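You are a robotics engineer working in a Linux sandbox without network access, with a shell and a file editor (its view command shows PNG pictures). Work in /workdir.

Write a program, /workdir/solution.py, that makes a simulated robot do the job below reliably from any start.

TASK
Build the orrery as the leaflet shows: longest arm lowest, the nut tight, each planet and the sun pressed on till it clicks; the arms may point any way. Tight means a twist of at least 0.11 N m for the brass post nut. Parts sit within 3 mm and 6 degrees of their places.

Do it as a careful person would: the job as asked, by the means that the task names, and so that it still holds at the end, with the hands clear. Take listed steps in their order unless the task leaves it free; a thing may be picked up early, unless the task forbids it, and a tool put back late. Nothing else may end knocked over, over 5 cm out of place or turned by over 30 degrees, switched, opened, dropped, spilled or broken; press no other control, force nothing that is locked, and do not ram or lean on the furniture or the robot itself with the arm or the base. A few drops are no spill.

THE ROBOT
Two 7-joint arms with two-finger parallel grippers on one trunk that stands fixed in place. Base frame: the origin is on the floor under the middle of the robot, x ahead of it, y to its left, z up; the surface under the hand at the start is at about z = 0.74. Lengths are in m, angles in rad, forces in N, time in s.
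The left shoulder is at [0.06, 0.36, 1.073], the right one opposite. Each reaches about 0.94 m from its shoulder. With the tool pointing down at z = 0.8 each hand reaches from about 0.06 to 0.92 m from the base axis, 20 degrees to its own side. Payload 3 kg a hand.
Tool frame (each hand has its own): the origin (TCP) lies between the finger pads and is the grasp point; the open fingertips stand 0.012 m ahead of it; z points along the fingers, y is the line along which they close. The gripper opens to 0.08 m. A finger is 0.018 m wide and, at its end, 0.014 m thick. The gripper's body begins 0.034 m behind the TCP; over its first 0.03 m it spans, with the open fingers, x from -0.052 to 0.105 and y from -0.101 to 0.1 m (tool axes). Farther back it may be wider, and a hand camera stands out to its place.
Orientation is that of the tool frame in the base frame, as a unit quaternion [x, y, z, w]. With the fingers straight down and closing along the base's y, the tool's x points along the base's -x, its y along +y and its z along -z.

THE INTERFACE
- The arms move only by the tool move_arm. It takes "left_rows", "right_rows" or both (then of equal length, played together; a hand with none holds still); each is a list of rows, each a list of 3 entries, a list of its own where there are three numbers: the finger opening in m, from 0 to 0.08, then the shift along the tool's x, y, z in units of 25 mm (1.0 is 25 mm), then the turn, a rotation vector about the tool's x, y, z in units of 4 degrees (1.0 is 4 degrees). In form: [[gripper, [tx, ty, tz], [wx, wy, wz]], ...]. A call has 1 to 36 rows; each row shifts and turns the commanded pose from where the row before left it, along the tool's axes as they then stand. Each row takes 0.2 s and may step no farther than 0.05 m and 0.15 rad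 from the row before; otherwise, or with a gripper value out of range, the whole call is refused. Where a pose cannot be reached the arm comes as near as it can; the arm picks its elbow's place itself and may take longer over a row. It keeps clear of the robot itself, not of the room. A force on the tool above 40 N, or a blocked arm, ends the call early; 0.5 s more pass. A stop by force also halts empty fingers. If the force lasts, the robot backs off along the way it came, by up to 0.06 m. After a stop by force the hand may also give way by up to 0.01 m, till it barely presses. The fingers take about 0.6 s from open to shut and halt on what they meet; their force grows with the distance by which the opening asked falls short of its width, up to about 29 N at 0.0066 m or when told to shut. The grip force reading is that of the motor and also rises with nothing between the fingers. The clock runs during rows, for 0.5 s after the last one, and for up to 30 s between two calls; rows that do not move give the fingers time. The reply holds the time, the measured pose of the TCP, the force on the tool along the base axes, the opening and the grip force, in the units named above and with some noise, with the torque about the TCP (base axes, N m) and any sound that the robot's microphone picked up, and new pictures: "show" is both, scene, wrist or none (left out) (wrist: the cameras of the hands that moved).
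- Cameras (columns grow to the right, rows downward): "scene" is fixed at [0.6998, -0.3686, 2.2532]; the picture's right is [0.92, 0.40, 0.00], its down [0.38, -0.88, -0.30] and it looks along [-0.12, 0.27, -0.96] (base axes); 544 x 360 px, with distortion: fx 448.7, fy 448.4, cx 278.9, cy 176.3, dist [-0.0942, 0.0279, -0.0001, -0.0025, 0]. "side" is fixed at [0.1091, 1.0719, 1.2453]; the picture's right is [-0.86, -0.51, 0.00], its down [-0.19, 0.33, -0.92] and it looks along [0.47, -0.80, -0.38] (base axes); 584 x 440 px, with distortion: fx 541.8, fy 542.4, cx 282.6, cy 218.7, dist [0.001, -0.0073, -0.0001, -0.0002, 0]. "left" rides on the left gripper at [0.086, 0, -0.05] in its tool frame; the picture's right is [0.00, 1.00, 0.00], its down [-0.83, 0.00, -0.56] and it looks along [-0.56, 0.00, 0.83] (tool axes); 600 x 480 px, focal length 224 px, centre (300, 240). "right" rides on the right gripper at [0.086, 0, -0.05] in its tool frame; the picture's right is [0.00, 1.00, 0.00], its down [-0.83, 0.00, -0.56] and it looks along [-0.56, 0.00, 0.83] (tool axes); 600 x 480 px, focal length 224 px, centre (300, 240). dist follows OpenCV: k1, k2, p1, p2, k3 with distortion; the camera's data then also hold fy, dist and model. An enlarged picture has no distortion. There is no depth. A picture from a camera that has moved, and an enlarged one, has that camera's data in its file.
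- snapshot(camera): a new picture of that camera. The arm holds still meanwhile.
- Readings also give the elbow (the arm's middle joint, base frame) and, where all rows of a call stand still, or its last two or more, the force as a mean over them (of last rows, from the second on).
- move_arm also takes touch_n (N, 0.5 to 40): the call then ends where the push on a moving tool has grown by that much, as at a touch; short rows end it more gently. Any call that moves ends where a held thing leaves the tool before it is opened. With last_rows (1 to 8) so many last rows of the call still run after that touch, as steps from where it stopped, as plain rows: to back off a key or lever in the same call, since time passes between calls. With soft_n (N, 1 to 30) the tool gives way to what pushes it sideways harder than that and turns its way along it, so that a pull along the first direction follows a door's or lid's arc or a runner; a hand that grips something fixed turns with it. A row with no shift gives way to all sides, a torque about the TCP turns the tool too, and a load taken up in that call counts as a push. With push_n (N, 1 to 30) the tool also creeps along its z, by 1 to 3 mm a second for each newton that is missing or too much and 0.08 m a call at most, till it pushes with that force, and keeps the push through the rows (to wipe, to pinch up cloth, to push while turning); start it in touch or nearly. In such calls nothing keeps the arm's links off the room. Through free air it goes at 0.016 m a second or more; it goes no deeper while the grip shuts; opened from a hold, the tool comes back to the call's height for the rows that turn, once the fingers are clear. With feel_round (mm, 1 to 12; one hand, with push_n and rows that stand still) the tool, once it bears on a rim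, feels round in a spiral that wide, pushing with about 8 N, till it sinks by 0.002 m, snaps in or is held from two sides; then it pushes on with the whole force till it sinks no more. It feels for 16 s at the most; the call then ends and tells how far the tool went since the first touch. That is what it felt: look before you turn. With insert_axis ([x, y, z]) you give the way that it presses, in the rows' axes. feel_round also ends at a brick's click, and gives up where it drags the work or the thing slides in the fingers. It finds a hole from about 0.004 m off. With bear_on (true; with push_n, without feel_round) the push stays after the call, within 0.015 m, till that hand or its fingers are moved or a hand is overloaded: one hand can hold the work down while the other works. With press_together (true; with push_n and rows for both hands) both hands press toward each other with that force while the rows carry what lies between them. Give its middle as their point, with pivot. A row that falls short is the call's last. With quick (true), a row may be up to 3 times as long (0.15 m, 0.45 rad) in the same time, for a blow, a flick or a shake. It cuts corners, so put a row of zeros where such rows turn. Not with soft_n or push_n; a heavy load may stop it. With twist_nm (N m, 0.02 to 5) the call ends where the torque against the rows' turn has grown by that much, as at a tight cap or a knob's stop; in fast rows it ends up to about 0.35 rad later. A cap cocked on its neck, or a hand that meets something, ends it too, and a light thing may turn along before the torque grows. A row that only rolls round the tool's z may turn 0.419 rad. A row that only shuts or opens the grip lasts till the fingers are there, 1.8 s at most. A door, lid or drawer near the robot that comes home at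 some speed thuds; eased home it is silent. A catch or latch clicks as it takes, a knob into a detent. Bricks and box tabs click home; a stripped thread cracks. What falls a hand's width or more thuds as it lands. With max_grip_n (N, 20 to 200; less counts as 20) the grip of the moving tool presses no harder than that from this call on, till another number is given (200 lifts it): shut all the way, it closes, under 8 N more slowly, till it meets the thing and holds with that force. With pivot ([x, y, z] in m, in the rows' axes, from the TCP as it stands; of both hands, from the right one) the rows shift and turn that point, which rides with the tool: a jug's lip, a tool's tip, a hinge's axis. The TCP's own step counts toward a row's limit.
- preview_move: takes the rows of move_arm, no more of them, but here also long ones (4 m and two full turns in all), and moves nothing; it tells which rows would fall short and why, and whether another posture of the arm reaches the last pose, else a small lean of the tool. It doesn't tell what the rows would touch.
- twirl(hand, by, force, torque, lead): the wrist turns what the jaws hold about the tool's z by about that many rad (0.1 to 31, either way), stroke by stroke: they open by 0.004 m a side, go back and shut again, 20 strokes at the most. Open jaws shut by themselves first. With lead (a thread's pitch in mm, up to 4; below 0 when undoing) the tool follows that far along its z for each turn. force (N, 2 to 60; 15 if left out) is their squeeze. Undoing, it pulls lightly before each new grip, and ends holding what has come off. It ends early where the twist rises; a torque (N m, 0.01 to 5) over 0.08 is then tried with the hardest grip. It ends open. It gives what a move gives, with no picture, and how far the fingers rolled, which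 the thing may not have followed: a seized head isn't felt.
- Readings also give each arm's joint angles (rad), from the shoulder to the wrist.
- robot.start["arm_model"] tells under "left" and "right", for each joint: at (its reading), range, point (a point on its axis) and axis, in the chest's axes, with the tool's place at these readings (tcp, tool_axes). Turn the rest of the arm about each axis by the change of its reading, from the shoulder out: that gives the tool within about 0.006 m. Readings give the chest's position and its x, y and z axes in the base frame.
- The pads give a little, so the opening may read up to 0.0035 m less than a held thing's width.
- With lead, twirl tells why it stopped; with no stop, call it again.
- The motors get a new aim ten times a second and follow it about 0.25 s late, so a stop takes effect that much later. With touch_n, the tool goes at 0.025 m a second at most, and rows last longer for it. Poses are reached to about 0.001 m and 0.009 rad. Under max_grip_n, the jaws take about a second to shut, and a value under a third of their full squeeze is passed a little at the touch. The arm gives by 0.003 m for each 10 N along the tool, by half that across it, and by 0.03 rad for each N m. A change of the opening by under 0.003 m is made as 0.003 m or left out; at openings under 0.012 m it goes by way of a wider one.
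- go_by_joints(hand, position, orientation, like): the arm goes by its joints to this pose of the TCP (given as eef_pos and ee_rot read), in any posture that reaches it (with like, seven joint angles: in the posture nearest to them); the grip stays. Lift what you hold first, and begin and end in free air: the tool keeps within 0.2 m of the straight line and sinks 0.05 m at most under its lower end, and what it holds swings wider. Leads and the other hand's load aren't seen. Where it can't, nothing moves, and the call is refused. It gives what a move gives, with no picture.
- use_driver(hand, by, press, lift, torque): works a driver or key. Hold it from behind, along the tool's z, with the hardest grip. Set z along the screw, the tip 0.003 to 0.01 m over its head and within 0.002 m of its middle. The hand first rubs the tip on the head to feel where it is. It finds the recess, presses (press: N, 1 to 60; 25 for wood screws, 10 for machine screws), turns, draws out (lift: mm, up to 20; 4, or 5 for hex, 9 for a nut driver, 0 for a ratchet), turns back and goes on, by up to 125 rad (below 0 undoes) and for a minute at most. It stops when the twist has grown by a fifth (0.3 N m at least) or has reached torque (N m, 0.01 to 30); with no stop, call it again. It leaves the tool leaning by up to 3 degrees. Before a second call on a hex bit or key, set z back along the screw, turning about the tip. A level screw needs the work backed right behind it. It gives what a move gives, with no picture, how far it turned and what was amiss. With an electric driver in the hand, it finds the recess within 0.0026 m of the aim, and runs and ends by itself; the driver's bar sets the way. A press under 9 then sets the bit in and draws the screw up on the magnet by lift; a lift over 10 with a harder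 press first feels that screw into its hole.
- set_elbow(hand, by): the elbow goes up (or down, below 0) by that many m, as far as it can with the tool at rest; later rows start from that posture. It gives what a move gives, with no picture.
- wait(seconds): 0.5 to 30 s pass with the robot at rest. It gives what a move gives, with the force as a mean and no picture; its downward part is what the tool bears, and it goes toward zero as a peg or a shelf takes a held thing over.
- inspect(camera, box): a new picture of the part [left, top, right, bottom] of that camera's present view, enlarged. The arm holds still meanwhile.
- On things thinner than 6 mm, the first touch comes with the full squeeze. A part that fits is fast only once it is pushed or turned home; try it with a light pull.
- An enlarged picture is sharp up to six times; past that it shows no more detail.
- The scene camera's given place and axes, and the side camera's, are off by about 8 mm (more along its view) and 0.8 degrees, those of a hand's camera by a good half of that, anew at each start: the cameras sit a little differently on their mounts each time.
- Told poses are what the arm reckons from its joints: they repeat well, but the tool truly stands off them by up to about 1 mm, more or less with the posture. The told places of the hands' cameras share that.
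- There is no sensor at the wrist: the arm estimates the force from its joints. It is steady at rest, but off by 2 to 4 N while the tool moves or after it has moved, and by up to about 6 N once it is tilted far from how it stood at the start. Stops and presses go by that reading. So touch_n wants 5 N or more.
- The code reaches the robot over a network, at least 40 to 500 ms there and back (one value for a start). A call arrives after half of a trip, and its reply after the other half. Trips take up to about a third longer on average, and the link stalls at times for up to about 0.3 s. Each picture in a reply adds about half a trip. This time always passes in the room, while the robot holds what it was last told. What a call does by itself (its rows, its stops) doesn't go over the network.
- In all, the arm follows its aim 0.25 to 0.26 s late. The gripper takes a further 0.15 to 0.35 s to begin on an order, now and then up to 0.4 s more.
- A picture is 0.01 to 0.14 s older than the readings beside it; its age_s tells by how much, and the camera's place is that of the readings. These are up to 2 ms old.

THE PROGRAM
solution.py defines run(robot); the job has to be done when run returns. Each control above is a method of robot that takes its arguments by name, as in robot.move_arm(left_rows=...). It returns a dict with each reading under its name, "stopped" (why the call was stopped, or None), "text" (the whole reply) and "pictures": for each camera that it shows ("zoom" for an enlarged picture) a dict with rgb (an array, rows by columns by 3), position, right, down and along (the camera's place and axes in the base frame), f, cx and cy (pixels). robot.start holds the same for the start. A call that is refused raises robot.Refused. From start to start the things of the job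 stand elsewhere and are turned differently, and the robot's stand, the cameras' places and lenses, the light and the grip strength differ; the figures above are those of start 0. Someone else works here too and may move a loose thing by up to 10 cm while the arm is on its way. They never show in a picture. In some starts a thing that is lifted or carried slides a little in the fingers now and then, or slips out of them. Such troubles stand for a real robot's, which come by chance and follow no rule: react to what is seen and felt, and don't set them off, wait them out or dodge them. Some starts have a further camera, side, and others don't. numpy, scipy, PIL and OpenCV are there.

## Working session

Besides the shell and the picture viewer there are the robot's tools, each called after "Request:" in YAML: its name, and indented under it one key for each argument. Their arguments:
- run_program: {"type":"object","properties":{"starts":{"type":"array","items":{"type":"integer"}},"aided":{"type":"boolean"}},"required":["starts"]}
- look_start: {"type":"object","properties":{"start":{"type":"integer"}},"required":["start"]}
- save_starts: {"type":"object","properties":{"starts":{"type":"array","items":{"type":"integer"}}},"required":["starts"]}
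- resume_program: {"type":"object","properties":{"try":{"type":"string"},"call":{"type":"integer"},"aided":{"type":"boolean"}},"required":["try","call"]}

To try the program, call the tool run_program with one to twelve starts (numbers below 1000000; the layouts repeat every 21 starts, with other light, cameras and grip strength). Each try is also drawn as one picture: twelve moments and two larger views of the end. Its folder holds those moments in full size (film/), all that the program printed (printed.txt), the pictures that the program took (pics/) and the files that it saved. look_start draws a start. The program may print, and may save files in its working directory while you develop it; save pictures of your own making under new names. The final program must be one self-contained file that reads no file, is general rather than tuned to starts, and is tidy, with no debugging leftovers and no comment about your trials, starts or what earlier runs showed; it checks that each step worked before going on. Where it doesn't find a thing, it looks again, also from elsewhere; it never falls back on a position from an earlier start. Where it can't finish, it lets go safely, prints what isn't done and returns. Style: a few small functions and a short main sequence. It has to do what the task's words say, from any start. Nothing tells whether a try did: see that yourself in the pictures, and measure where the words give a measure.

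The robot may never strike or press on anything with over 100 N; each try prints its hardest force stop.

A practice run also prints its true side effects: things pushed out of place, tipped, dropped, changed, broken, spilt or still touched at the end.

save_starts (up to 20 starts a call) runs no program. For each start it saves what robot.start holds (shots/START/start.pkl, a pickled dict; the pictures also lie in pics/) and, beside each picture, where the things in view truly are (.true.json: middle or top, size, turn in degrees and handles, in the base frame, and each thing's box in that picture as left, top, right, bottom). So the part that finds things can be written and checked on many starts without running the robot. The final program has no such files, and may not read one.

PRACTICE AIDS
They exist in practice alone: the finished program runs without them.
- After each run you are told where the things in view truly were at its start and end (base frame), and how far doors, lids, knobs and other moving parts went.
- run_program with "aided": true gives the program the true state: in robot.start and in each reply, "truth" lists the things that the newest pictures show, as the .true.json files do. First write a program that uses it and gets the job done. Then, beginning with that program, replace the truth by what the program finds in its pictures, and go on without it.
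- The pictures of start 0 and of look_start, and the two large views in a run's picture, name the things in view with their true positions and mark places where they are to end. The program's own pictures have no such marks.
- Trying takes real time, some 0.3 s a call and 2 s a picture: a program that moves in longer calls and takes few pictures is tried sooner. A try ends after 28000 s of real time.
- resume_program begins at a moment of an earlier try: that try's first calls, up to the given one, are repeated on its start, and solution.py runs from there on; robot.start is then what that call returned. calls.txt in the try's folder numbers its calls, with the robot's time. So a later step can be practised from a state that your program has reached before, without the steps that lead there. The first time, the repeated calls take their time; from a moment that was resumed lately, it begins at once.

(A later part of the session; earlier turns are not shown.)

```bash
cd /workdir && cat src/30_hand.py src/40_calib.py src/45_finding.py
```

```text
# ---------------------------------------------------------------- the hands

class Linkage:
    """The joints of one arm; postures come in stacks, one to a row."""

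    def __init__(self, start, side):
        model = start["arm_model"][side]
        chest, frame = np.array(start["chest position"]), np.array(start["chest axes"])
        self.zero, self.limits = np.array(model["at"]), np.array(model["range"]).T
        self.points = chest + np.array(model["point"] + [model["tcp"]]) @ frame
        self.axes = unit(np.array(model["axis"]) @ frame)
        self.tool = (np.array(model["tool_axes"]) @ frame).T
        self.sense = -np.sign(self.axes[0, 2])

    def forward(self, q):
        """The joints' points and axes, and the tool's pose."""
        R, points, pivots = np.eye(3)[None], [np.tile(self.points[0], (len(q), 1))], []
        for k, step in enumerate(turn((q - self.zero).T[..., None] * self.axes[:, None])):
            R = R @ step
            pivots.append(R @ self.axes[k])
            points.append(points[-1] + R @ (self.points[k + 1] - self.points[k]))
        return np.stack(points[:7], 1), np.stack(pivots, 1), pose(points[7], R @ self.tool)

    def solve(self, poses):
        """Postures with the elbow upright for these poses, and how far they stay off the joints' ends."""
        bearing = np.radians(heading(place(poses) - 0.2 * axis(poses) - self.points[0]))
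        twist = np.arctan2(-poses[:, 1, 0] - poses[:, 0, 1], poses[:, 1, 1] - poses[:, 0, 0])
        q = np.tile([0, 0, 0, 2.0, 0, 1.1, 0], (len(poses), 1))
        q[:, 0], q[:, 6] = -self.sense * bearing, self.sense * (twist - bearing)
        for _ in range(20):
            points, pivots, now = self.forward(q)
            miss = np.hstack([place(poses) - place(now), 0.2 * rotvec(axes(poses @ inv(now)))])
            slope = np.concatenate([np.cross(pivots, place(now)[:, None] - points), 0.2 * pivots], 2)
            slope[:, 2] = 0
            step = np.linalg.solve(slope @ slope.transpose(0, 2, 1) + 1e-4 * np.eye(7), slope @ miss[..., None])[..., 0]
            q = q + step / np.maximum(1, abs(step).max(1, keepdims=True) / 0.4)
        middle = self.limits.mean(0)
        q = (q - middle + np.pi) % (2 * np.pi) - np.pi + middle
        room = np.column_stack([q - self.limits[0], self.limits[1] - q, q[:, 3] - 0.6, 2.0 - abs(q[:, 4])]).min(1)
        return q, np.where(norm(miss, axis=1) < 0.001, room, -1)

    def beads(self, q):
        """Balls round the links from the upper arm to the wrist, and the tool's pose."""
        points, pivots, T = self.forward(q)
        shoulder, bend, elbow, wrist = points.transpose(1, 0, 2)[1:5]
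        back, side = self.sense * pivots[:, 4], -self.sense * pivots[:, 5]
        balls = [((shoulder + bend) / 2, 0.08), (bend, 0.09), (elbow, 0.11), (wrist + 0.38 * back, 0.09),
                 (wrist + 0.29 * back, 0.07), (wrist + 0.21 * back + 0.02 * side, 0.07),
                 (wrist + 0.11 * back + 0.07 * side, 0.055), (wrist + 0.07 * side, 0.07), (wrist, 0.068)]
        balls += [(place(T) - depth * axis(T), 0.06) for depth in (0.19, 0.25)]
        return np.stack([np.column_stack([centre, np.full(len(q), r)]) for centre, r in balls], 1), T


class Hand:
    """One arm with its gripper and its camera."""

    def __init__(self, robot, side, world):
        self.robot, self.side, self.world = robot, side, world
        self.sign = 1 if side == "left" else -1
        self.linkage = Linkage(robot.start, side)
        self.home = pose([0.34, 0.38 * self.sign, 1.12], tool(0))
        self.mount, self.cast = np.zeros(6), np.zeros(2)
        self.other = self.held = self.grasp = None
        self.read(robot.start)
        self.aim, self.opening = self.pose, min(self.width, 0.08)
        self.parked = self.body(self.linkage.solve(self.home[None])[0][0])

    def read(self, reply):
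        self.pose = pose(reply[self.side + "_eef_pos"], Rotation.from_quat(reply[self.side + "_ee_rot"]).as_matrix())
        self.width = reply[self.side + "_gripper_width"]
        self.joints = np.array(reply[self.side + "_joint angles"])
        self.force = np.array(reply[self.side + "_contact_force"])
        if self.held:
            self.held.pose = self.pose @ self.grasp

    def call(self, control, **arguments):
        """Works one of the robot's controls for this hand; tells why it stopped early, if it did."""
        try:
            reply = getattr(self.robot, control)(**arguments)
        except self.robot.Refused as refusal:
            self.aim = self.pose
            raise NoWay(f"the {self.side} arm: {refusal}") from None
        self.world.told += reply["text"]
        for hand in (self, self.other):
            hand.read(reply)
        if reply["stopped"] or norm(place(self.aim) - place(self.pose)) > 0.02:
            self.aim = self.pose
        for hand in (self, self.other):
            if hand.held and (hand.width < 0.002 or hand is self and "left the tool" in (reply["stopped"] or "")):
                part, hand.held, hand.opening = hand.held, None, 0.03
                raise Dropped(f"the {part.name} has left the fingers")
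        return reply["stopped"]

    def body(self, q=None, opening=None):
        """The arm and its gripper as things to keep clear of."""
        beads, T = self.linkage.beads((self.joints if q is None else q)[None])
        base = [ball(self.linkage.points[0] - depth * UP, 0.1) for depth in (0, 0.12, 0.24)]
        return [Thing("arm", "robot", [ball(b[:3], b[3]) for b in beads[0]] + base, np.eye(4)),
                gripper(round(1000 * (self.width if opening is None else opening))).at(T[0])]

    def obstacles(self):
        return [thing for thing in self.world.things() if thing is not self.held] + self.other.body()

    def check(self, poses, opening, things, load=None):
        """Postures for these poses, and by how much each is clear of the things; -1 where it is out of reach."""
        beads = gripper(round(1000 * opening)).beads
        gaps = clearance(beads_at(poses, beads if load is None else np.vstack([beads, load])), things)
        q, free = np.zeros((len(poses), 7)), np.flatnonzero(gaps > 0)
        if len(free):
            q[free], room = self.linkage.solve(poses[free])
            links = clearance(self.linkage.beads(q[free])[0], things)
            gaps[free] = np.where(room > 0.06, np.minimum.reduce([gaps[free], links, room / 20]), -1)
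        return q, gaps

    def check_way(self, goals, way, opening, things, least):
        """Like check, but for the whole straight way from each goal back to goal + way; only those over least count."""
        q, gaps = self.check(goals, opening, things)
        for part in np.linspace(1, 0, int(norm(way, axis=-1).max() / 0.018) + 2)[:-1]:
            left = np.flatnonzero(gaps > least)
            if len(left):
                gaps[left] = np.minimum(gaps[left], self.check(shifted(goals, part * way)[left], opening, things)[1])
        return q, gaps

    def load(self):
        return beads_at(self.grasp, self.held.beads) if self.held else None

    def passes(self, postures, things):
        """Whether the arm keeps clear, by more the farther from both ends, on its way through these postures."""
        legs = [np.linspace(a, b, int(abs(b - a).max() / 0.05) + 2) for a, b in zip(postures, postures[1:])]
        links, poses = self.linkage.beads(np.concatenate(legs))
        for leg in np.split(place(poses), np.cumsum([len(leg) for leg in legs])[:-1]):
            if (leg[:, 2].min() < leg[[0, -1], 2].min() - 0.03
                    or norm(leg - np.linspace(leg[0], leg[-1], len(leg)), axis=1).max() > 0.16):
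                return False
        beads = gripper(round(1000 * self.width)).beads
        beads = beads_at(poses, np.vstack([beads, self.load()]) if self.held else beads)
        gaps = np.minimum(clearance(beads, things), clearance(links, things))
        gone = np.append(0, np.cumsum(norm(np.diff(place(poses), axis=0), axis=1)))
        wanted = np.minimum(min(gaps[0], 0.004) + 0.15 * gone, min(gaps[-1], 0.004) + 0.15 * (gone[-1] - gone))
        return bool((gaps > np.minimum(wanted, 0.018) - 0.001).all())

    def route(self, goal):
        """The lowest clear way to the goal, as stops with their postures."""
        things, rises = self.obstacles(), (0, 0.04, 0.09, 0.15, 0.23, 0.32)
        half = pose((place(self.pose) + place(goal)) / 2 * [0.85, 1, 0] + 1.08 * UP, tool(-20 * self.sign))
        stops = np.array([shifted(end, rise * UP) for end in (self.pose, goal) for rise in rises] + [half, self.home])
        q, room = self.linkage.solve(stops)
        n = len(rises)
        for via in ([], [2 * n], [2 * n + 1]):
            for up, down in sorted(product(range(n), range(n)), key=lambda k: rises[k[0]] + rises[k[1]]):
                way = [up] * (up > 0) + via + [n + down] * (down > 0) + [n]
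                if room[way].min() > 0.03 and self.passes([self.joints, *q[way]], things):
                    return zip(stops[way], q[way])
        raise NoWay(f"the {self.side} hand finds no clear way to {np.round(place(goal), 3)}")

    def travel(self, goal):
        """Goes through free air to the goal."""
        for self.aim, q in self.route(goal):
            stopped = self.call("go_by_joints", hand=self.side, position=place(self.aim).tolist(), like=q.tolist(),
                                orientation=Rotation.from_matrix(axes(self.aim)).as_quat().tolist())
            if stopped:
                raise Failed(f"the {self.side} arm was stopped: {stopped}")

    def park(self):
        if norm(place(self.pose) - place(self.home)) > 0.02:
            self.travel(self.home)

    def play(self, poses, **options):
        """Goes through the poses, in the steps that the robot resolves; tells why it stopped early, if it did."""
        rows = []
        for T in poses:
            step = inv(self.aim) @ T
            shift, twist = np.round(place(step), 4), 2 * np.round(rotvec(axes(step)) / 2, 4)
            rows.append([self.opening, (shift / 0.025).tolist(), (twist / np.radians(4)).tolist()])
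            self.aim = self.aim @ pose(shift, turn(twist))
        return self.call("move_arm", **{self.side + "_rows": rows}, **options)

    def move(self, goal, speed=0.1, **options):
        """A short straight move."""
        way, twist = place(goal) - place(self.aim), rotvec(axes(goal @ inv(self.aim)))
        n = min(36, int(max(norm(way) / (0.2 * speed), norm(twist) / 0.06)) + 1)
        parts = np.arange(1, n + 1)[:, None] / n
        return self.play(pose(place(self.aim) + parts * way, turn(parts * twist) @ axes(self.aim)), **options)

    def grip(self, opening):
        self.opening = float(np.clip(opening, 0, 0.08))
        self.play([self.aim] * 2)

    def let_go(self):
        """Opens a little and draws the fingers back."""
        self.held = None
        self.grip(max(self.width + RELEASE + 0.002, ROD_OPENING))
        self.move(shifted(self.aim, -RETREAT * axis(self.aim)), 0.06)

    def look(self, point, span):
        """A picture, enlarged so that it shows about that span round the point."""
        v = carried(inv(self.pose @ pose(CAMERA_AT, CAMERA_AXES) @ pose(self.mount[:3])), point)
        half = np.array([300, 240]) * np.clip(223.5 * span * norm(v) / v[2] ** 2 / 480, 1 / 6, 1)
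        middle = np.clip([300, 240] + 223.5 * v[:2] / v[2], half, [600, 480] - half)
        box = [int(round(b)) for b in (*(middle - half), *(middle + half))]
        return View(self.robot.inspect(camera=self.side, box=box)["pictures"]["zoom"], self, max(v[2], 0.05))

    def face(self, point, elevation, distance, yaw=None, unlike=None, besides=()):
        """Brings the camera to a clear view of the point: about as wished, or well apart from the eye unlike."""
        yaws, elevations, distances, raised = grid(YAWS, np.arange(90, 0, -10), distance * np.array([1, 1.25, 1.6]), [0, 14, 28])
        R = tool(yaws, 55.8 - elevations + raised)
        eyes = point - distances[:, None] * (spin(yaws) @ spin(elevations, [0, 1, 0]))[..., 0]
        poses = pose(eyes - R @ CAMERA_AT, R)
        costs = abs(elevations - elevation) / 15 + 5 * (distances / distance - 1) + abs(raised - 14) / 40
        costs += norm(rotvec(axes(poses @ inv(self.pose))), axis=1) / 2 + norm(place(poses) - place(self.pose), axis=1)
        costs += self.world.jitter(len(costs))
        if yaw is not None:
            costs += angle(toward(yaws), toward(yaw)) / 15
        if unlike is not None:
            costs += np.maximum(abs(angle(eyes - point, unlike - point) - 90) - 25, 0) / 8
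        things = self.obstacles() + list(besides)
        for batch in np.array_split(np.argsort(costs)[:1200], 12):
            batch = batch[self.check(poses[batch], self.width, things, self.load())[1] > 0.018]
            for k in batch[in_sight(eyes[batch], point, [t for t in things if t.kind != "unseen"], 0.028)][:3]:
                with suppress(NoWay):
                    return self.travel(poses[k])
        raise NoWay(f"the {self.side} camera finds no clear view of {np.round(point, 3)}")


# ---------------------------------------------------------------- the cameras' mounts

def dial_rings(view, centre):
    return [(view, circle(centre, UP, radius, 80), 1) for radius in DIAL_RINGS]


def find_dial(view, guess):
    """The dial's middle as one picture shows it, and how well its gold rings match."""
    glow = view.tone[..., :2].sum(-1)
    glow = cv2.GaussianBlur(glow, (0, 0), 2) - cv2.GaussianBlur(glow, (0, 0), 5)
    across = np.arange(-0.02, 0.0201, 0.001)
    shifts = np.column_stack(grid(across, across, np.arange(-0.012, 0.0121, 0.003)))
    rings = np.concatenate([curve for _, curve, _ in dial_rings(view, guess)])
    best = np.minimum(sample(glow, view.pixel(rings + shifts[:, None])), 1.5).mean(1).argmax()
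    return fit_edges(lambda x: dial_rings(view, x), guess + shifts[best], 0.003, (5, 3, 2), 2)


def pad_edges(view, width):
    """The edges of the finger pads that the hand's own camera sees."""
    x, back, tip, edges = 0.0086, -0.0054, 0.0099, []
    for side in (1, -1):
        near, far, rim = side * (width / 2 + np.array([0.002, 0.0075, 0.0092]))
        edges += [([x, rim, back + 0.001], [x, rim, tip - 0.001]), ([x, near, tip], [x, far, tip]),
                  ([-x, near, back], [-x, far, back])]
    return [(view, carried(view.tool, np.linspace(*ends, 16)), 1) for ends in edges]


def calibrate(hand, stand):
    """Finds how the hand's camera sits on its mount, from the dial and from its own fingers."""
    dial, seen, fingers = carried(stand.pose, DIAL_HEIGHT * UP), [], []
    hand.other.park()
    for yaw, elevation in ((60, 70), (0, 60), (-60, 45), (-110, 70), (-165, 80), (-30, 80), (-90, 55), (30, 55)):
        if len(seen) < 5:
            hand.face(dial, elevation, 0.29, yaw * hand.sign)
            view = hand.look(dial, 0.24)
            centre, match = find_dial(view, dial)
            seen += [(view, centre)] * (match > 0.6)
    if len(seen) < 4:
        raise Failed("the stand's dial is not in view")
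    for opening in (0.02, 0.07):
        hand.grip(opening)
        fingers.append((hand.look(place(hand.pose), opening + 0.05), hand.width))

    def rings(x):
        return [ring for view, _ in seen for ring in dial_rings(view.remount(x[:6]), x[6:])]

    def rings_and_pads(x):
        return rings(x) + [edge for view, width in fingers for edge in pad_edges(view.remount(x[:6]), width)]

    equations = np.vstack([np.hstack([-axes(view.told), np.eye(3)[:, :2]]) for view, _ in seen])
    x = np.linalg.lstsq(equations, np.concatenate([centre - dial[2] * UP for _, centre in seen]), rcond=None)[0]
    spread = np.array([0.005] * 3 + [0.01] * 3 + [0.003] * 2 + [0.0003])
    x, _ = fit_edges(rings, [*x[:3], 0, 0, 0, *x[3:], dial[2]], spread, (6, 4, 3), 2 * len(seen))
    x, match = fit_edges(rings_and_pads, x, spread, (16, 10, 6, 3, 2), 2 * len(seen))
    if match < 0.7:
        raise Failed(f"the {hand.side} camera could not be calibrated")
    hand.mount, stand.pose = x[:6], pose([*x[6:8], TABLE_Z])


# ---------------------------------------------------------------- finding things in pictures

class Evidence:
    """What some pictures show of a thing's colours, where no known thing covers them."""

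    def __init__(self, thing, views, known=()):
        self.views, self.masks = views, [view.uncovered([*view.blinds, *known]) for view in views]
        self.probes = [(*solid.probes(), solid.colour) for solid in thing.solids if solid.colour]
        self.maps = [[[soften(like, blur * view.scale) for _, blur in spots]
                      for view, mask in zip(views, self.masks) for like in [mask * view.likeness(colours)]]
                     for spots, _, colours in self.probes]

    def score(self, poses, count=None):
        """How well the colours of the thing's solids, or of its first ones, show at each pose.

        As glare can wash a colour out, a picture that shows it counts more than one that does not."""
        scores = []
        for (spots, _, _), maps in zip(self.probes[:count], self.maps):
            inner, outer = (carried(poses, points) for points, _ in spots)
            shown, seen = 0, 0.25
            for view, mask, (here, around) in zip(self.views, self.masks, maps):
                pixels = view.pixel(inner)
                stands_out = sample(here, pixels) - sample(around, view.pixel(outer))
                weight = sample(mask, pixels) * (1 + 3 * np.maximum(stands_out, 0))
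                shown, seen = shown + weight * stands_out, seen + weight
            scores.append(np.sqrt(np.maximum((shown / seen).mean(1) + 0.02, 0)))
        return np.average(scores, 0, [weight for _, weight, _ in self.probes[:count]])

    def climb(self, poses, about, shift, twist):
        """Shakes each pose about a point of the thing, ever less, and keeps the best; gives them best first."""
        random = np.random.default_rng(0)
        for size in (1, 1, 0.6, 0.6, 0.35, 0.35, 0.2, 0.1):
            x = random.normal(size=(len(poses), 150, 6)) * np.repeat([shift, np.radians(twist)], 3) * size
            x[:, 0], x[:, 1:75, :3] = 0, 0
            trials = nudged(poses[:, None], x * random.integers(0, 2, x.shape), about)
            scores = self.score(trials.reshape(-1, 4, 4)).reshape(len(poses), -1)
            poses = trials[np.arange(len(poses)), scores.argmax(1)]
        return poses[np.argsort(-scores.max(1))]


@dataclass
class Patch:
    """The piece of a thing within the span round a point of it; the spread, in mm and degrees, tells how sure its pose is."""
    thing: Thing
    about: np.ndarray
    span: float = 1.0
    spread: tuple = (3, 3, 3, 5, 5, 5)

    def outline(self, view, others):
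        """Its edges in the thing's frame, with weights for what shows of them."""
        T, curves = self.thing.pose, []
        for curve in (c for solid in self.thing.solids for c in solid.edges(carried(inv(T), view.eye))):
            pixels = view.pixel(carried(T, curve))
            weight = np.minimum(norm(np.gradient(pixels, axis=0), axis=1) / 3, 1) * view.inside(pixels)
            curves.append((curve, weight * (norm(curve - self.about, axis=1) < self.span)))
        points, weights = (np.concatenate(column) for column in zip(*curves))
        some = np.flatnonzero(weights)
        if len(some):
            weights[some] *= in_sight(view.eye, carried(T, points[some]), [self.thing, *view.blinds, *others])
        parts = np.split(weights, np.cumsum([len(curve) for curve, _ in curves])[:-1])
        return [(curve, weight) for (curve, _), weight in zip(curves, parts) if weight.any()]


def refine(patches, views, others=(), slack=0.002):
    """The poses at which the patches' edges, looked for within the slack, fit the pictures; and the share that matches.

    Each later picture may shift a little, so that its rays meet those of the first."""
    curves = [(k, view, *edge) for k, patch in enumerate(patches) for view in views for edge in patch.outline(view, others)]
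    if not curves:
        return [patch.thing.pose for patch in patches], 0.0
    views = list(dict.fromkeys(view for _, view, _, _ in curves))
    middle = carried(patches[0].thing.pose, patches[0].about)
    skews = unit(np.cross(views[0].eye - middle, [view.eye - middle for view in views]))

    def poses(x):
        return [nudged(patch.thing.pose, x[6 * k:6 * k + 6], patch.about) for k, patch in enumerate(patches)]

    def model(x):
        T, shifts = poses(x), dict(zip(views, x[-len(views):, None] * skews))
        return [(view, carried(T[k], curve) + shifts[view], weight) for k, view, curve, weight in curves]

    spread = np.append([patch.spread * np.repeat([0.001, np.radians(1)], 3) for patch in patches], [0.0004] * len(views))
    reaches = np.round(np.geomspace(np.clip(slack * max(view.scale for view in views), 4, 24), 2, 4))
    x, match = fit_edges(model, 0 * spread, spread, reaches)
    return poses(x), match


def rests(thing):
    """The ways in which the thing can lie, each with the height of its origin."""
    if thing.kind == "arm":
        leans = spin([0, 88, -88], [1, 0, 0])
    elif thing.kind == "planet":
        r = thing.solids[0].half[0]
        leans = spin([0, 51, 122] if thing.name == "saturn" else [4 + np.degrees(np.arccos(r / (r + PEG_LENGTH)))], [0, 1, 0])
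    else:
        leans = spin([0, 90] if thing.kind == "nut" else [0], [0, 1, 0])
    return [(R, (thing.beads[:, 3] - thing.beads[:, :3] @ R[2]).max()) for R in leans]


def peaks(points, values, count, apart):
    """Where the values are highest, no two nearer than apart."""
    values, found = values.copy(), []
    while len(found) < count and values.max() > -1:
        found.append(values.argmax())
        values[norm((points - points[found[-1]]).reshape(len(points), -1), axis=1) < apart] = -1
    return found


def best_fit(thing, views, evidence, seeds, about, others):
    """Works groups of seed poses up by colours, then by edges; gives the winner and its mark, up to about 1."""
    ends = np.array([thing.solids[0].centre, thing.solids[-1].centre])
    seeds = [group[peaks(carried(group, ends) * [[1], [0.3]], evidence.score(group), 12 // len(seeds), 0.012)] for group in seeds]
    twist = 0 if thing.kind == "sun" else 9
    poses = [*evidence.climb(np.concatenate(seeds), about, 0.003, twist)[:5], *[T for group in seeds for T in group[:2]]]
    fits = []
    for T in poses:
        for slack in (0.002, 0.001):
            (T,), match = refine([Patch(thing.at(T), about)], views, others, slack)
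        fits.append((T, 0.5 * match + 0.7 * evidence.score(T[None])[0]))
    return max(fits, key=lambda fit: fit[1])


def search(world, thing, views, low, high):
    """The likeliest pose of a thing that lies between two corners, and its mark."""
    known = world.covers(thing)
    evidence, anchor = Evidence(thing, views, known), thing.solids[0].centre
    ground, seeds = np.column_stack(grid(*[np.arange(a, b, 0.004) for a, b in zip(low[:2], high[:2])], [0])), []
    ground[:, 2] = world.floor(ground)
    for R, height in rests(thing):
        spots = ground + (height + R[2] @ anchor) * UP
        values = np.where(thing.allows(spots), evidence.score(pose(spots - R @ anchor, R), 1), -1)
        turns = spin(np.arange(0, 360, 2 if thing.kind == "arm" else 15)) @ R
        seeds.append(pose(spots[peaks(spots, values, 40, 0.014)][:, None] - turns @ anchor, turns).reshape(-1, 4, 4))
    seeds += [] if thing.pose is None else [thing.pose[None]]
    return best_fit(thing, views, evidence, seeds, anchor, known)


def search_prop(thing, views, low, high):
    """The pose of a wide thing that stands about square to the table's edge between two corners, if it shows."""
    evidence = Evidence(thing, views)
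    x, y, turned = grid(*[np.arange(a, b, 0.01) for a, b in zip(low, high)], np.arange(-12, 13, 3))
    poses = pose(np.column_stack([x, y, TABLE_Z + 0 * x]), spin(turned))
    for _ in range(2):
        scores = evidence.score(poses)
        x, y, turned = grid(*[np.arange(-0.006, 0.0061, 0.001)] * 2, np.arange(-2, 2.1, 0.5))
        best, poses = poses[scores.argmax()], poses[scores.argmax()] @ pose(np.column_stack([x, y, 0 * x]), spin(turned))
    return best if scores.max() > 0.27 else None
```

```bash
cd /workdir && cat src/50_world.py src/60_planning.py
```

```text
# ---------------------------------------------------------------- what is where

@dataclass
class Joint:
    """What a part goes onto, its seat in that thing's frame, its own leading point and how deep that goes."""
    base: Thing
    seat: np.ndarray
    tip: np.ndarray
    depth: float


class World:
    """The hands, and what is known of the room and the parts; until it is seen, the hands keep well off."""

    def __init__(self, robot):
        self.robot, self.parts, self.props = robot, make_parts(), make_props()
        self.hands = self.left, self.right = Hand(robot, "left", self), Hand(robot, "right", self)
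        self.left.other, self.right.other = self.right, self.left
        self.stand, self.corner = self.parts["stand"], None
        self.room = make_room(0.28, min(-0.5, place(self.right.pose)[1] - 0.105))
        self.unseen = [Thing("unseen", "unseen", [block([0.2, -1, 0], [2, 2, 0.90])], np.eye(4))]
        self.random, self.setbacks, self.told = np.random.default_rng(0), 0, ""

    def things(self):
        return [t for t in [self.room, *self.unseen, *self.props, *self.parts.values()] if t.pose is not None]

    def covers(self, *shown):
        """The things that may hide these in a picture."""
        post = Thing("post", "stand", self.stand.solids[1:], self.stand.pose)
        return [t for t in self.things() + [post] * (self.stand not in shown)
                if t is post or t not in shown and t.kind not in ("room", "unseen", "tray", "cloth", "stand")]

    def floor(self, points):
        """The height of the table, a tray or the dial under these points."""
        heights, low = np.full(points.shape[:-1], TABLE_Z), points * [1, 1, 0] + (TABLE_Z + 0.004) * UP
        for thing in (t for t in self.things() if t.kind in ("tray", "stand")):
            heights[thing.solids[0].gap(carried(inv(thing.pose), low)) < 0] = TABLE_Z + 2 * thing.solids[0].half[2]
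        return heights

    def jitter(self, count):
        """Chance costs that make a step's repeat differ from the attempt that failed."""
        return 0.6 * min(self.setbacks, 4) * self.random.random(count)

    def nearest_hands(self, point):
        return sorted(self.hands, key=lambda hand: norm(point - hand.linkage.points[0]))

    def joint(self, part):
        name = part.name.split()[0]
        if part.kind == "arm":
            height = COLLAR_HEIGHT + HUB_HEIGHT * list(PLANETS).index(name)
            return Joint(self.stand, pose(height * UP, spin(PLANETS[name][-1])), np.zeros(3), POST_HEIGHT - height)
        if part.kind == "planet":
            arm, tip = self.parts[name + " arm"], -(part.solids[0].half[0] + PEG_LENGTH) * UP
            return Joint(arm, pose(socket_top(arm) - tip - PIN_LENGTH * UP), tip, PIN_LENGTH)
        if part.kind == "nut":
            return Joint(self.stand, pose(SHOULDER_HEIGHT * UP), np.zeros(3), POST_HEIGHT - SHOULDER_HEIGHT)
        if part.kind == "sun":
            return Joint(self.parts["nut"], pose((NUT_HEIGHT + SUN_FLAT) * UP), -SUN_FLAT * UP, NUT_PIN_HEIGHT - NUT_HEIGHT)
        return Joint(self.parts["saturn"], pose(0.001 * UP), np.zeros(3), 0.01)

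    def seat(self, part):
        """The pose that a part has in the finished orrery, but for a turn about its own axis."""
        joint = self.joint(part)
        return joint.base.pose @ joint.seat

    def ghosts(self, before=None):
        """The arms that are still to go on, up to a given part, in their places give or take a few degrees."""
        arms = [self.parts[name] for name in ORDER[:min(8, ORDER.index(before.name) if before else 8)]]
        return [arm.at(self.seat(arm) @ pose(np.zeros(3), spin(a))) for arm in arms if not arm.fitted for a in (-4, 4)]


def socket_top(arm):
    return arm.solids[-1].centre + SOCKET_HEIGHT / 2 * UP


def find_border(views, first, second, inward):
    """Of the lines on the table between these points, the one with the greatest rise in lightness inward."""
    lines, score = np.linspace(first, second, 60, axis=1), 0
    for view in views:
        inner, outer = view.pixel(lines + inward), view.pixel(lines - inward)
        rise = (sample(view.tone, inner) - sample(view.tone, outer)).sum(-1)
        score += np.median(rise * view.inside(inner) * view.inside(outer), axis=1)
    return lines[cv2.blur(score[:, None], (1, 5)).argmax(), 0]


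def measure_room(world, views):
    """Finds the table's front edge and the wall beside it."""
    steps = np.arange(0, 0.4, 0.002)[:, None]
    starts = [0.2, -0.4, TABLE_Z] + steps * [1, 0, 0]
    front = find_border(views, starts, starts + [0, 0.8, 0], np.array([0.005, 0, 0]))[0]
    starts = [front + 0.03, -0.8, TABLE_Z] + steps * [0, 1, 0]
    wall = find_border(views[1:], starts, starts + [0.45, 0, 0], np.array([0, -0.008, 0]))[1] + 0.012
    world.corner, world.room = np.array([front, wall, TABLE_Z]), make_room(front, wall)


def find_cast(world, view):
    """Takes the camera's colour cast from the bare table."""
    pixels = view.pixel(world.corner + np.column_stack(grid(np.arange(0.02, 0.35, 0.01), np.arange(0.05, 1.2, 0.01), [0])))
    shades = sample(view.shades, pixels[view.inside(pixels)])[:, :2]
    view.hand.cast = np.median(shades[norm(shades - [-0.06, 0.03], axis=1) < 0.15], 0)


def look_at(world, point, span, elevation=90, distance=0.41, **wishes):
    """A picture of the point, by the nearer hand if it is free and can take it, else by the other."""
    for hand in world.nearest_hands(point):
        if not hand.held:
            with suppress(NoWay):
                if norm(place(hand.other.pose)[:2] - point[:2]) < 0.3:
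                    hand.other.park()
                hand.face(point, elevation, distance, **wishes)
                return hand.look(point, span)
    raise NoWay(f"no camera gets a view of {np.round(point, 3)}")


def survey(world, span=0.44):
    """Pictures from above that cover the table's working part."""
    views, across = [], np.arange(1.16, 0.1, -0.45 * span)
    for k, y in enumerate(across):
        for x in np.arange(0.28 * span, 0.56, 0.66 * span)[::(-1) ** k]:
            with suppress(NoWay):
                views.append(look_at(world, world.corner + [x, y, 0], span))
    return views


def find_props(world, views):
    """Finds the trays, the leaflet, the cloth and the stand, each in its part of the table."""
    ranges = [([0.1, 0.8], [0.35, 1.2]), ([0.1, 0.15], [0.35, 0.55]), ([0.25, 0.45], [0.55, 0.9]),
              ([0.05, 1.2], [0.4, 1.55]), ([0.07, 0.35], [0.4, 0.95])]
    for thing, (low, high) in zip(world.props + [world.stand], ranges):
        thing.pose = search_prop(thing, views, world.corner[:2] + low, world.corner[:2] + high)
    if any(thing.pose is None for thing in world.props[:3] + [world.stand]):
        raise Failed("the trays, the leaflet and the stand are not all in view")


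def find_parts(world, views, parts):
    """Looks for these parts all over the table, the large ones first."""
    for part in sorted(parts, key=lambda p: -norm(p.bounds.half) if p.kind != "nut" else -0.026):
        T, mark = search(world, part, views, world.corner + [-0.03, 0.01, 0], world.corner + [0.68, 1.35, 0])
        part.pose = T if mark > LIKELY else None


def take_stock(world):
    """Measures the room, sets the cameras right and finds all that lies on the table."""
    for hand in world.hands:
        hand.travel(hand.home)
    first = [hand.look(place(hand.pose), 1.0) for hand in world.hands]
    measure_room(world, first)
    world.unseen.append(Thing("unseen", "unseen", [block([world.corner[0] + 0.43, -1, 0], [2, 2, 1.02])], np.eye(4)))
    for view in first:
        find_cast(world, view)
    views = survey(world)
    find_props(world, views)
    for hand in world.hands:
        calibrate(hand, world.stand)
    for view in first + views:
        view.remount(view.hand.mount)
    measure_room(world, first)
    centre = world.stand.pose
    find_props(world, views)
    world.stand.pose, world.unseen = centre, []
    find_parts(world, views, [part for part in world.parts.values() if part is not world.stand])


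def two_looks(world, point, span, *elevations):
    """Close pictures of a point from two sides, or from one where there is no second."""
    views = [look_at(world, point, span, elevations[0], 0.17 + 0.4 * span)]
    with suppress(NoWay):
        views.append(look_at(world, point, span, elevations[1], 0.17 + 0.4 * span, unlike=views[0].eye))
    return views


def look_closely(world, part):
    """Measures a loose part; tells whether it is about where it was thought to be."""
    views = two_looks(world, carried(part.pose, part.bounds.centre), 2 * norm(part.bounds.half) + 0.06, 45, 60)
    anchor = carried(part.pose, part.solids[0].centre)
    T, mark = search(world, part, views, anchor - 0.022, anchor + 0.022)
    print("close", part.name, round(mark, 2))
    if mark > SURE:
        part.pose = pose(place(T), axes(part.pose)) if part.kind == "sun" else T
    return mark > SURE


def find(world, part):
    """Finds a loose part: where it was last, round about there, then all over the table, ever more finely."""
    last = None if part.pose is None else place(part.pose)
    if last is not None and look_closely(world, part):
        return
    for span in (None, 0.44, 0.26)[last is None:]:
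        part.pose, part.shunned = None, []
        if span:
            views = survey(world, span)
        else:
            spot = np.append(last[:2], TABLE_Z)
            views = [look_at(world, spot, 0.5)]
            views.append(look_at(world, spot, 0.5, 60, unlike=views[0].eye))
        for _ in range(3):
            find_parts(world, views, [part])
            if part.pose is None:
                break
            if look_closely(world, part):
                return
            part.shunned.append(carried(part.pose, part.solids[0].centre))
    part.pose, part.shunned = None, []
    raise Missing(f"the {part.name} is nowhere to be seen")


def measure_arm(world, arm, views, most):
    """Measures how an arm on the post points and droops; it may have swivelled by at most so many degrees."""
    turns = np.arange(-most, most, 0.5)
    seeds = pose(place(world.seat(arm)), spin(turns) @ axes(arm.pose))
    arm.pose = seeds[(Evidence(arm, views).score(seeds) - 0.15 * np.minimum(abs(turns) / 60, 1)).argmax()]
    for slack in (0.005, 0.002):
        patch = Patch(arm, np.zeros(3), spread=(0.3, 0.3, 0.3, 0.7, 1, 2))
        (arm.pose,), match = refine([patch], views, world.covers(arm), slack)
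    print("arm", arm.name, round(match, 2), round(heading(arm.pose[:3, 0]), 1), np.round(np.degrees(arm.pose[2, :2]), 1))


def review(world):
    """Measures from above where the stand is now and how the arms on it point."""
    view = look_at(world, carried(world.stand.pose, 0.1 * UP), 0.54, distance=0.3)
    centre = search_prop(world.stand, [view], place(world.stand.pose)[:2] - 0.12, place(world.stand.pose)[:2] + 0.12)
    if centre is not None:
        dial, match = find_dial(view, carried(centre, DIAL_HEIGHT * UP))
        dial = view.on_level(view.pixel(dial), TABLE_Z + DIAL_HEIGHT)
        world.stand.pose = pose(dial - DIAL_HEIGHT * UP) if match > 0.4 else world.stand.pose
        print("dial", round(match, 2), np.round(dial, 4))
    for part in (world.parts[name] for name in ORDER if world.parts[name].fitted):
        if part.kind == "arm":
            measure_arm(world, part, [view], 180)
        else:
            part.pose = world.seat(part)


# ---------------------------------------------------------------- planning

def handle(part):
    """Where the fingers take a part, in its own frame, and how wide it is there."""
    if part.kind == "arm":
        return part.solids[-1].centre, 2 * part.solids[-1].half[0]
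    return 0.021 * UP * (part.kind == "nut"), 2 * part.bounds.half[0]


def grips(world, part, opening):
    """Tool poses in which the fingers can close on the part without scraping what it lies on, and their costs."""
    (point, width), pole = handle(part), axis(part.pose)
    centre, bar = carried(part.pose, point), part.pose[:3, 0]
    R = tool(*grid(YAWS + heading(pole if abs(pole[2]) < 0.7 else bar), [-33, -24, -12, 0, 12, 24]))
    askew = abs(90 - angle(R[..., 1], pole))
    if part.kind in ("planet", "sun"):
        R = R[askew < 70]
    else:
        R = R[askew < 14.5]
        R = swing(R[..., 1], unit(np.cross(pole, np.cross(R[..., 1], pole)))) @ R
    across = np.linspace(width / 2, opening / 2 + 0.016, 4)
    tips = carried(pose(centre, R), np.column_stack(grid([-0.009, 0.009], [*across, *-across], [0.0116])))
    lift = np.maximum((world.floor(tips) + 0.0013 - tips[..., 2]).max(1), 0.0025)
    x, y, z = (pole @ R).T
    costs = abs(np.degrees(np.arctan2(-x, -z)) - LEANS[part.kind]) / 20 + 6 * abs(y) + lift / 0.005
    if part.kind == "arm":
        costs += (90 - abs(90 - angle(R[..., 1], bar))) / 15
    return pose(centre + lift[:, None] * UP, R)[lift < 0.0113], costs[lift < 0.0113]


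def picks(world, part, things):
    """The ways to pick the part up from among the things, as hand, pose and opening; the best first."""
    found, others = [], [thing for thing in things if thing is not part]
    for spare, penalty in ((0.016, 0), (0.009, 2)):
        opening = handle(part)[1] + spare
        poses, costs = grips(world, part, opening)
        if not len(poses):
            continue
        margin = clearance(beads_at(shifted(poses, 0.005 * UP), gripper(round(1000 * opening)).beads), others, 0.006)
        costs = costs + penalty + (0.006 - margin) / 0.001
        for rank, hand in enumerate(world.nearest_hands(place(part.pose))):
            gaps = hand.check_way(poses, HOVER * UP, opening, things + hand.other.parked, 0.0003)[1]
            found += [(cost + 0.3 * rank, hand, T, opening) for cost, T in
                      zip((costs + world.jitter(len(costs)))[gaps > 0.0003], poses[gaps > 0.0003])]
    return [choice[1:] for choice in sorted(found, key=lambda choice: choice[0])]


def choose_pick(world, part, *plans):
    """The best way to pick the part up that lets the first plan work, or else the next."""
    choices = picks(world, part, world.things())
    for plan in plans:
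        tried = set()
        for hand, T, opening in choices:
            grasp = inv(T) @ part.pose
            sort = hand, *np.round(6 * axes(grasp)[:, 0 if part.kind == "arm" else 2]), round(6 * grasp[0, 2])
            if sort not in tried and len(tried) < 24 and plan(world, hand, part, grasp):
                return hand, T, opening
            tried.add(sort)
    raise NoWay(f"no hand can pick up the {part.name}")


def seatings(world, hand, part, grasp, things):
    """Tool poses that put the part on its seat, with their postures and costs."""
    turns = np.array([0, 5, -5, 10, -10, 18, -18]) if part.kind == "arm" else YAWS
    seats, opening = world.seat(part) @ pose(np.zeros(3), spin(turns)), handle(part)[1] + RELEASE
    goals, way = seats @ inv(grasp), (world.joint(part).depth + 0.025) * UP
    q, gaps = hand.check_way(goals, way, opening, things, 0.0015)
    gaps = np.minimum(gaps, hand.check_way(goals, -RETREAT * axis(goals), opening, things, 0.0015)[1])
    if part.kind == "arm":
        bar = part.beads[part.beads[:, 0] > 0.03]
        for rise in np.linspace(0.003 * UP, way, 12):
            gaps = np.minimum(gaps, clearance(beads_at(shifted(seats, rise), bar), things))
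    costs = 0.01 / np.maximum(gaps, 1e-4) + abs(turns) / 3 * (part.kind == "arm") + world.jitter(len(gaps))
    return goals[gaps > 0.0015], q[gaps > 0.0015], costs[gaps > 0.0015]


def holds(world, helper, arm, things):
    """Tool poses in which the helper can take the arm by its rod, with their postures and costs; the best first."""
    yaws, pitches, depths = grid(YAWS, [-100, -90, -82, 35, 45], [0.024, 0.032])
    poses = pose(carried(arm.pose, socket_top(arm) - depths[:, None] * UP), swing(UP, axis(arm.pose)) @ tool(yaws, pitches))
    q, gaps = helper.check_way(poses, -RETREAT * axis(poses), ROD_OPENING, things, 0.002)
    others = [thing for thing in things if thing is not arm]
    margin = clearance(beads_at(poses, gripper(round(1000 * ROD_OPENING)).beads), others)
    costs = 0.01 / np.maximum(np.minimum(margin, 3 * gaps), 1e-4) + 0.5 * (pitches > 0) + world.jitter(len(gaps))
    order = [k for k in np.argsort(costs) if gaps[k] > 0.002]
    return list(zip(poses[order], q[order], costs[order]))


def plan_fit(world, hand, part, grasp):
    """The tool's pose with the part on its seat and, for a planet, the other hand's on the rod; None if there is none."""
    things = [thing for thing in world.things() if thing is not part]
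    goals, q, costs = seatings(world, hand, part, grasp, things)
    if not len(goals):
        return None
    if part.kind != "planet":
        return goals[(costs + abs(q - hand.joints).max(1) / 4).argmin()], None
    arm, plans = world.joint(part).base, []
    mouth, eyes = carried(arm.pose, socket_top(arm) + 0.004 * UP), carried(goals, CAMERA_AT) + 0.011 * UP
    for hold, posture, cost in holds(world, hand.other, arm, things)[:30]:
        helper, eye = hand.other.body(posture, ROD_OPENING), carried(hold, CAMERA_AT)
        gaps = hand.check_way(goals, 0.035 * UP, handle(part)[1] + RELEASE, helper, 0.004)[1]
        for k in np.flatnonzero(gaps > 0.004):
            over = shifted(goals[k], 0.011 * UP)
            both = [*things, *helper, gripper(round(1000 * handle(part)[1])).at(over), part.at(over @ grasp)]
            apart = abs(90 - angle(eye - mouth, eyes[k] - mouth))
            if apart < 55 and in_sight(np.array([eye, eyes[k]]), mouth, both, 0.004).all():
                plans.append((cost + costs[k] + 0.02 / gaps[k] + (apart / 35) ** 2, goals[k], hold))
        if len(plans) > 12:
            break
    return min(plans, key=lambda plan: plan[0])[1:] if plans else None


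def free_spots(world, part):
    """Level places, within both hands' reach if may be, that lie far from all else and from the orrery to be."""
    spots = world.corner + np.column_stack(grid(np.arange(0.07, 0.37, 0.03), np.arange(0.2, 1.15, 0.03), [0]))
    spots[:, 2] = world.floor(spots)
    level = (world.floor(spots[:, None] + 0.035 * toward(YAWS)) == spots[:, 2:]).all(1)
    things = [t for t in world.things() + world.ghosts() if t is not part and t.kind not in ("room", "tray")]
    things += [Thing("posts", "tray", tray.solids[1:], tray.pose) for tray in world.props[:2]]
    columns = spots[:, None] + np.arange(0.01, 0.17, 0.02)[:, None] * UP
    room = clearance(np.concatenate([columns, 0 * columns[..., :1]], 2), things, 0.12)
    costs = 0.2 / np.maximum(room, 1e-3) + 4 * np.maximum(abs(spots[:, 1]) - 0.2, 0) + world.jitter(len(room))
    return spots[level][np.argsort(costs[level])[:14]]


def plan_rest(world, hand, part, grasp):
    """A tool pose that sets the part down on a free spot, as upright as it can rest; None if there is none."""
    pitches, opening = np.arange(-75, 61, 1.5), handle(part)[1] + RELEASE
    leans, load = pose(np.zeros(3), tool(0 * pitches, pitches)), beads_at(grasp, part.beads)
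    part_low, hand_low = ((beads_at(leans, beads) @ [0, 0, 1, -1]).min(1) for beads in (load, gripper(round(1000 * opening)).beads))
    height, tilts = np.maximum(0.0005 - part_low, 0.0025 - hand_low), np.array([angle(R[:, 2], UP) for R, _ in rests(part)])
    off = abs(angle(axis(leans @ grasp), UP)[:, None] - tilts)
    costs = (off + 0.3 * tilts + 500 * (off > 4) * (part.kind == "arm")).min(1) + 1000 * (height + part_low > 0.005)
    things = [thing for thing in world.things() if thing is not part]
    spots = free_spots(world, part)
    for k in np.argsort(costs)[:24:4]:
        spot, yaws = grid(np.arange(len(spots)), YAWS)
        goals = pose(spots[spot] + height[k] * UP, tool(yaws, pitches[k] + 0 * yaws))
        q, gaps = hand.check_way(goals, HOVER * UP, opening, things + hand.other.parked, 0.0005)
        gaps = np.minimum(gaps, hand.check(shifted(goals, -RETREAT * axis(goals)), opening, things)[1])
        beads = beads_at(goals, load)
        level = np.ptp(world.floor(beads[..., :3]), axis=1) == 0
        clear = clearance(beads + [0, 0, 0.008, 0], things + world.ghosts(), 0.008) > 0.006
        good = np.flatnonzero((gaps > 0.0005) & level & clear)
        if len(good) and costs[k] < 500:
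            return goals[good[(spot / 3 + abs(q - hand.joints).max(1))[good].argmin()]], None
    return None
```

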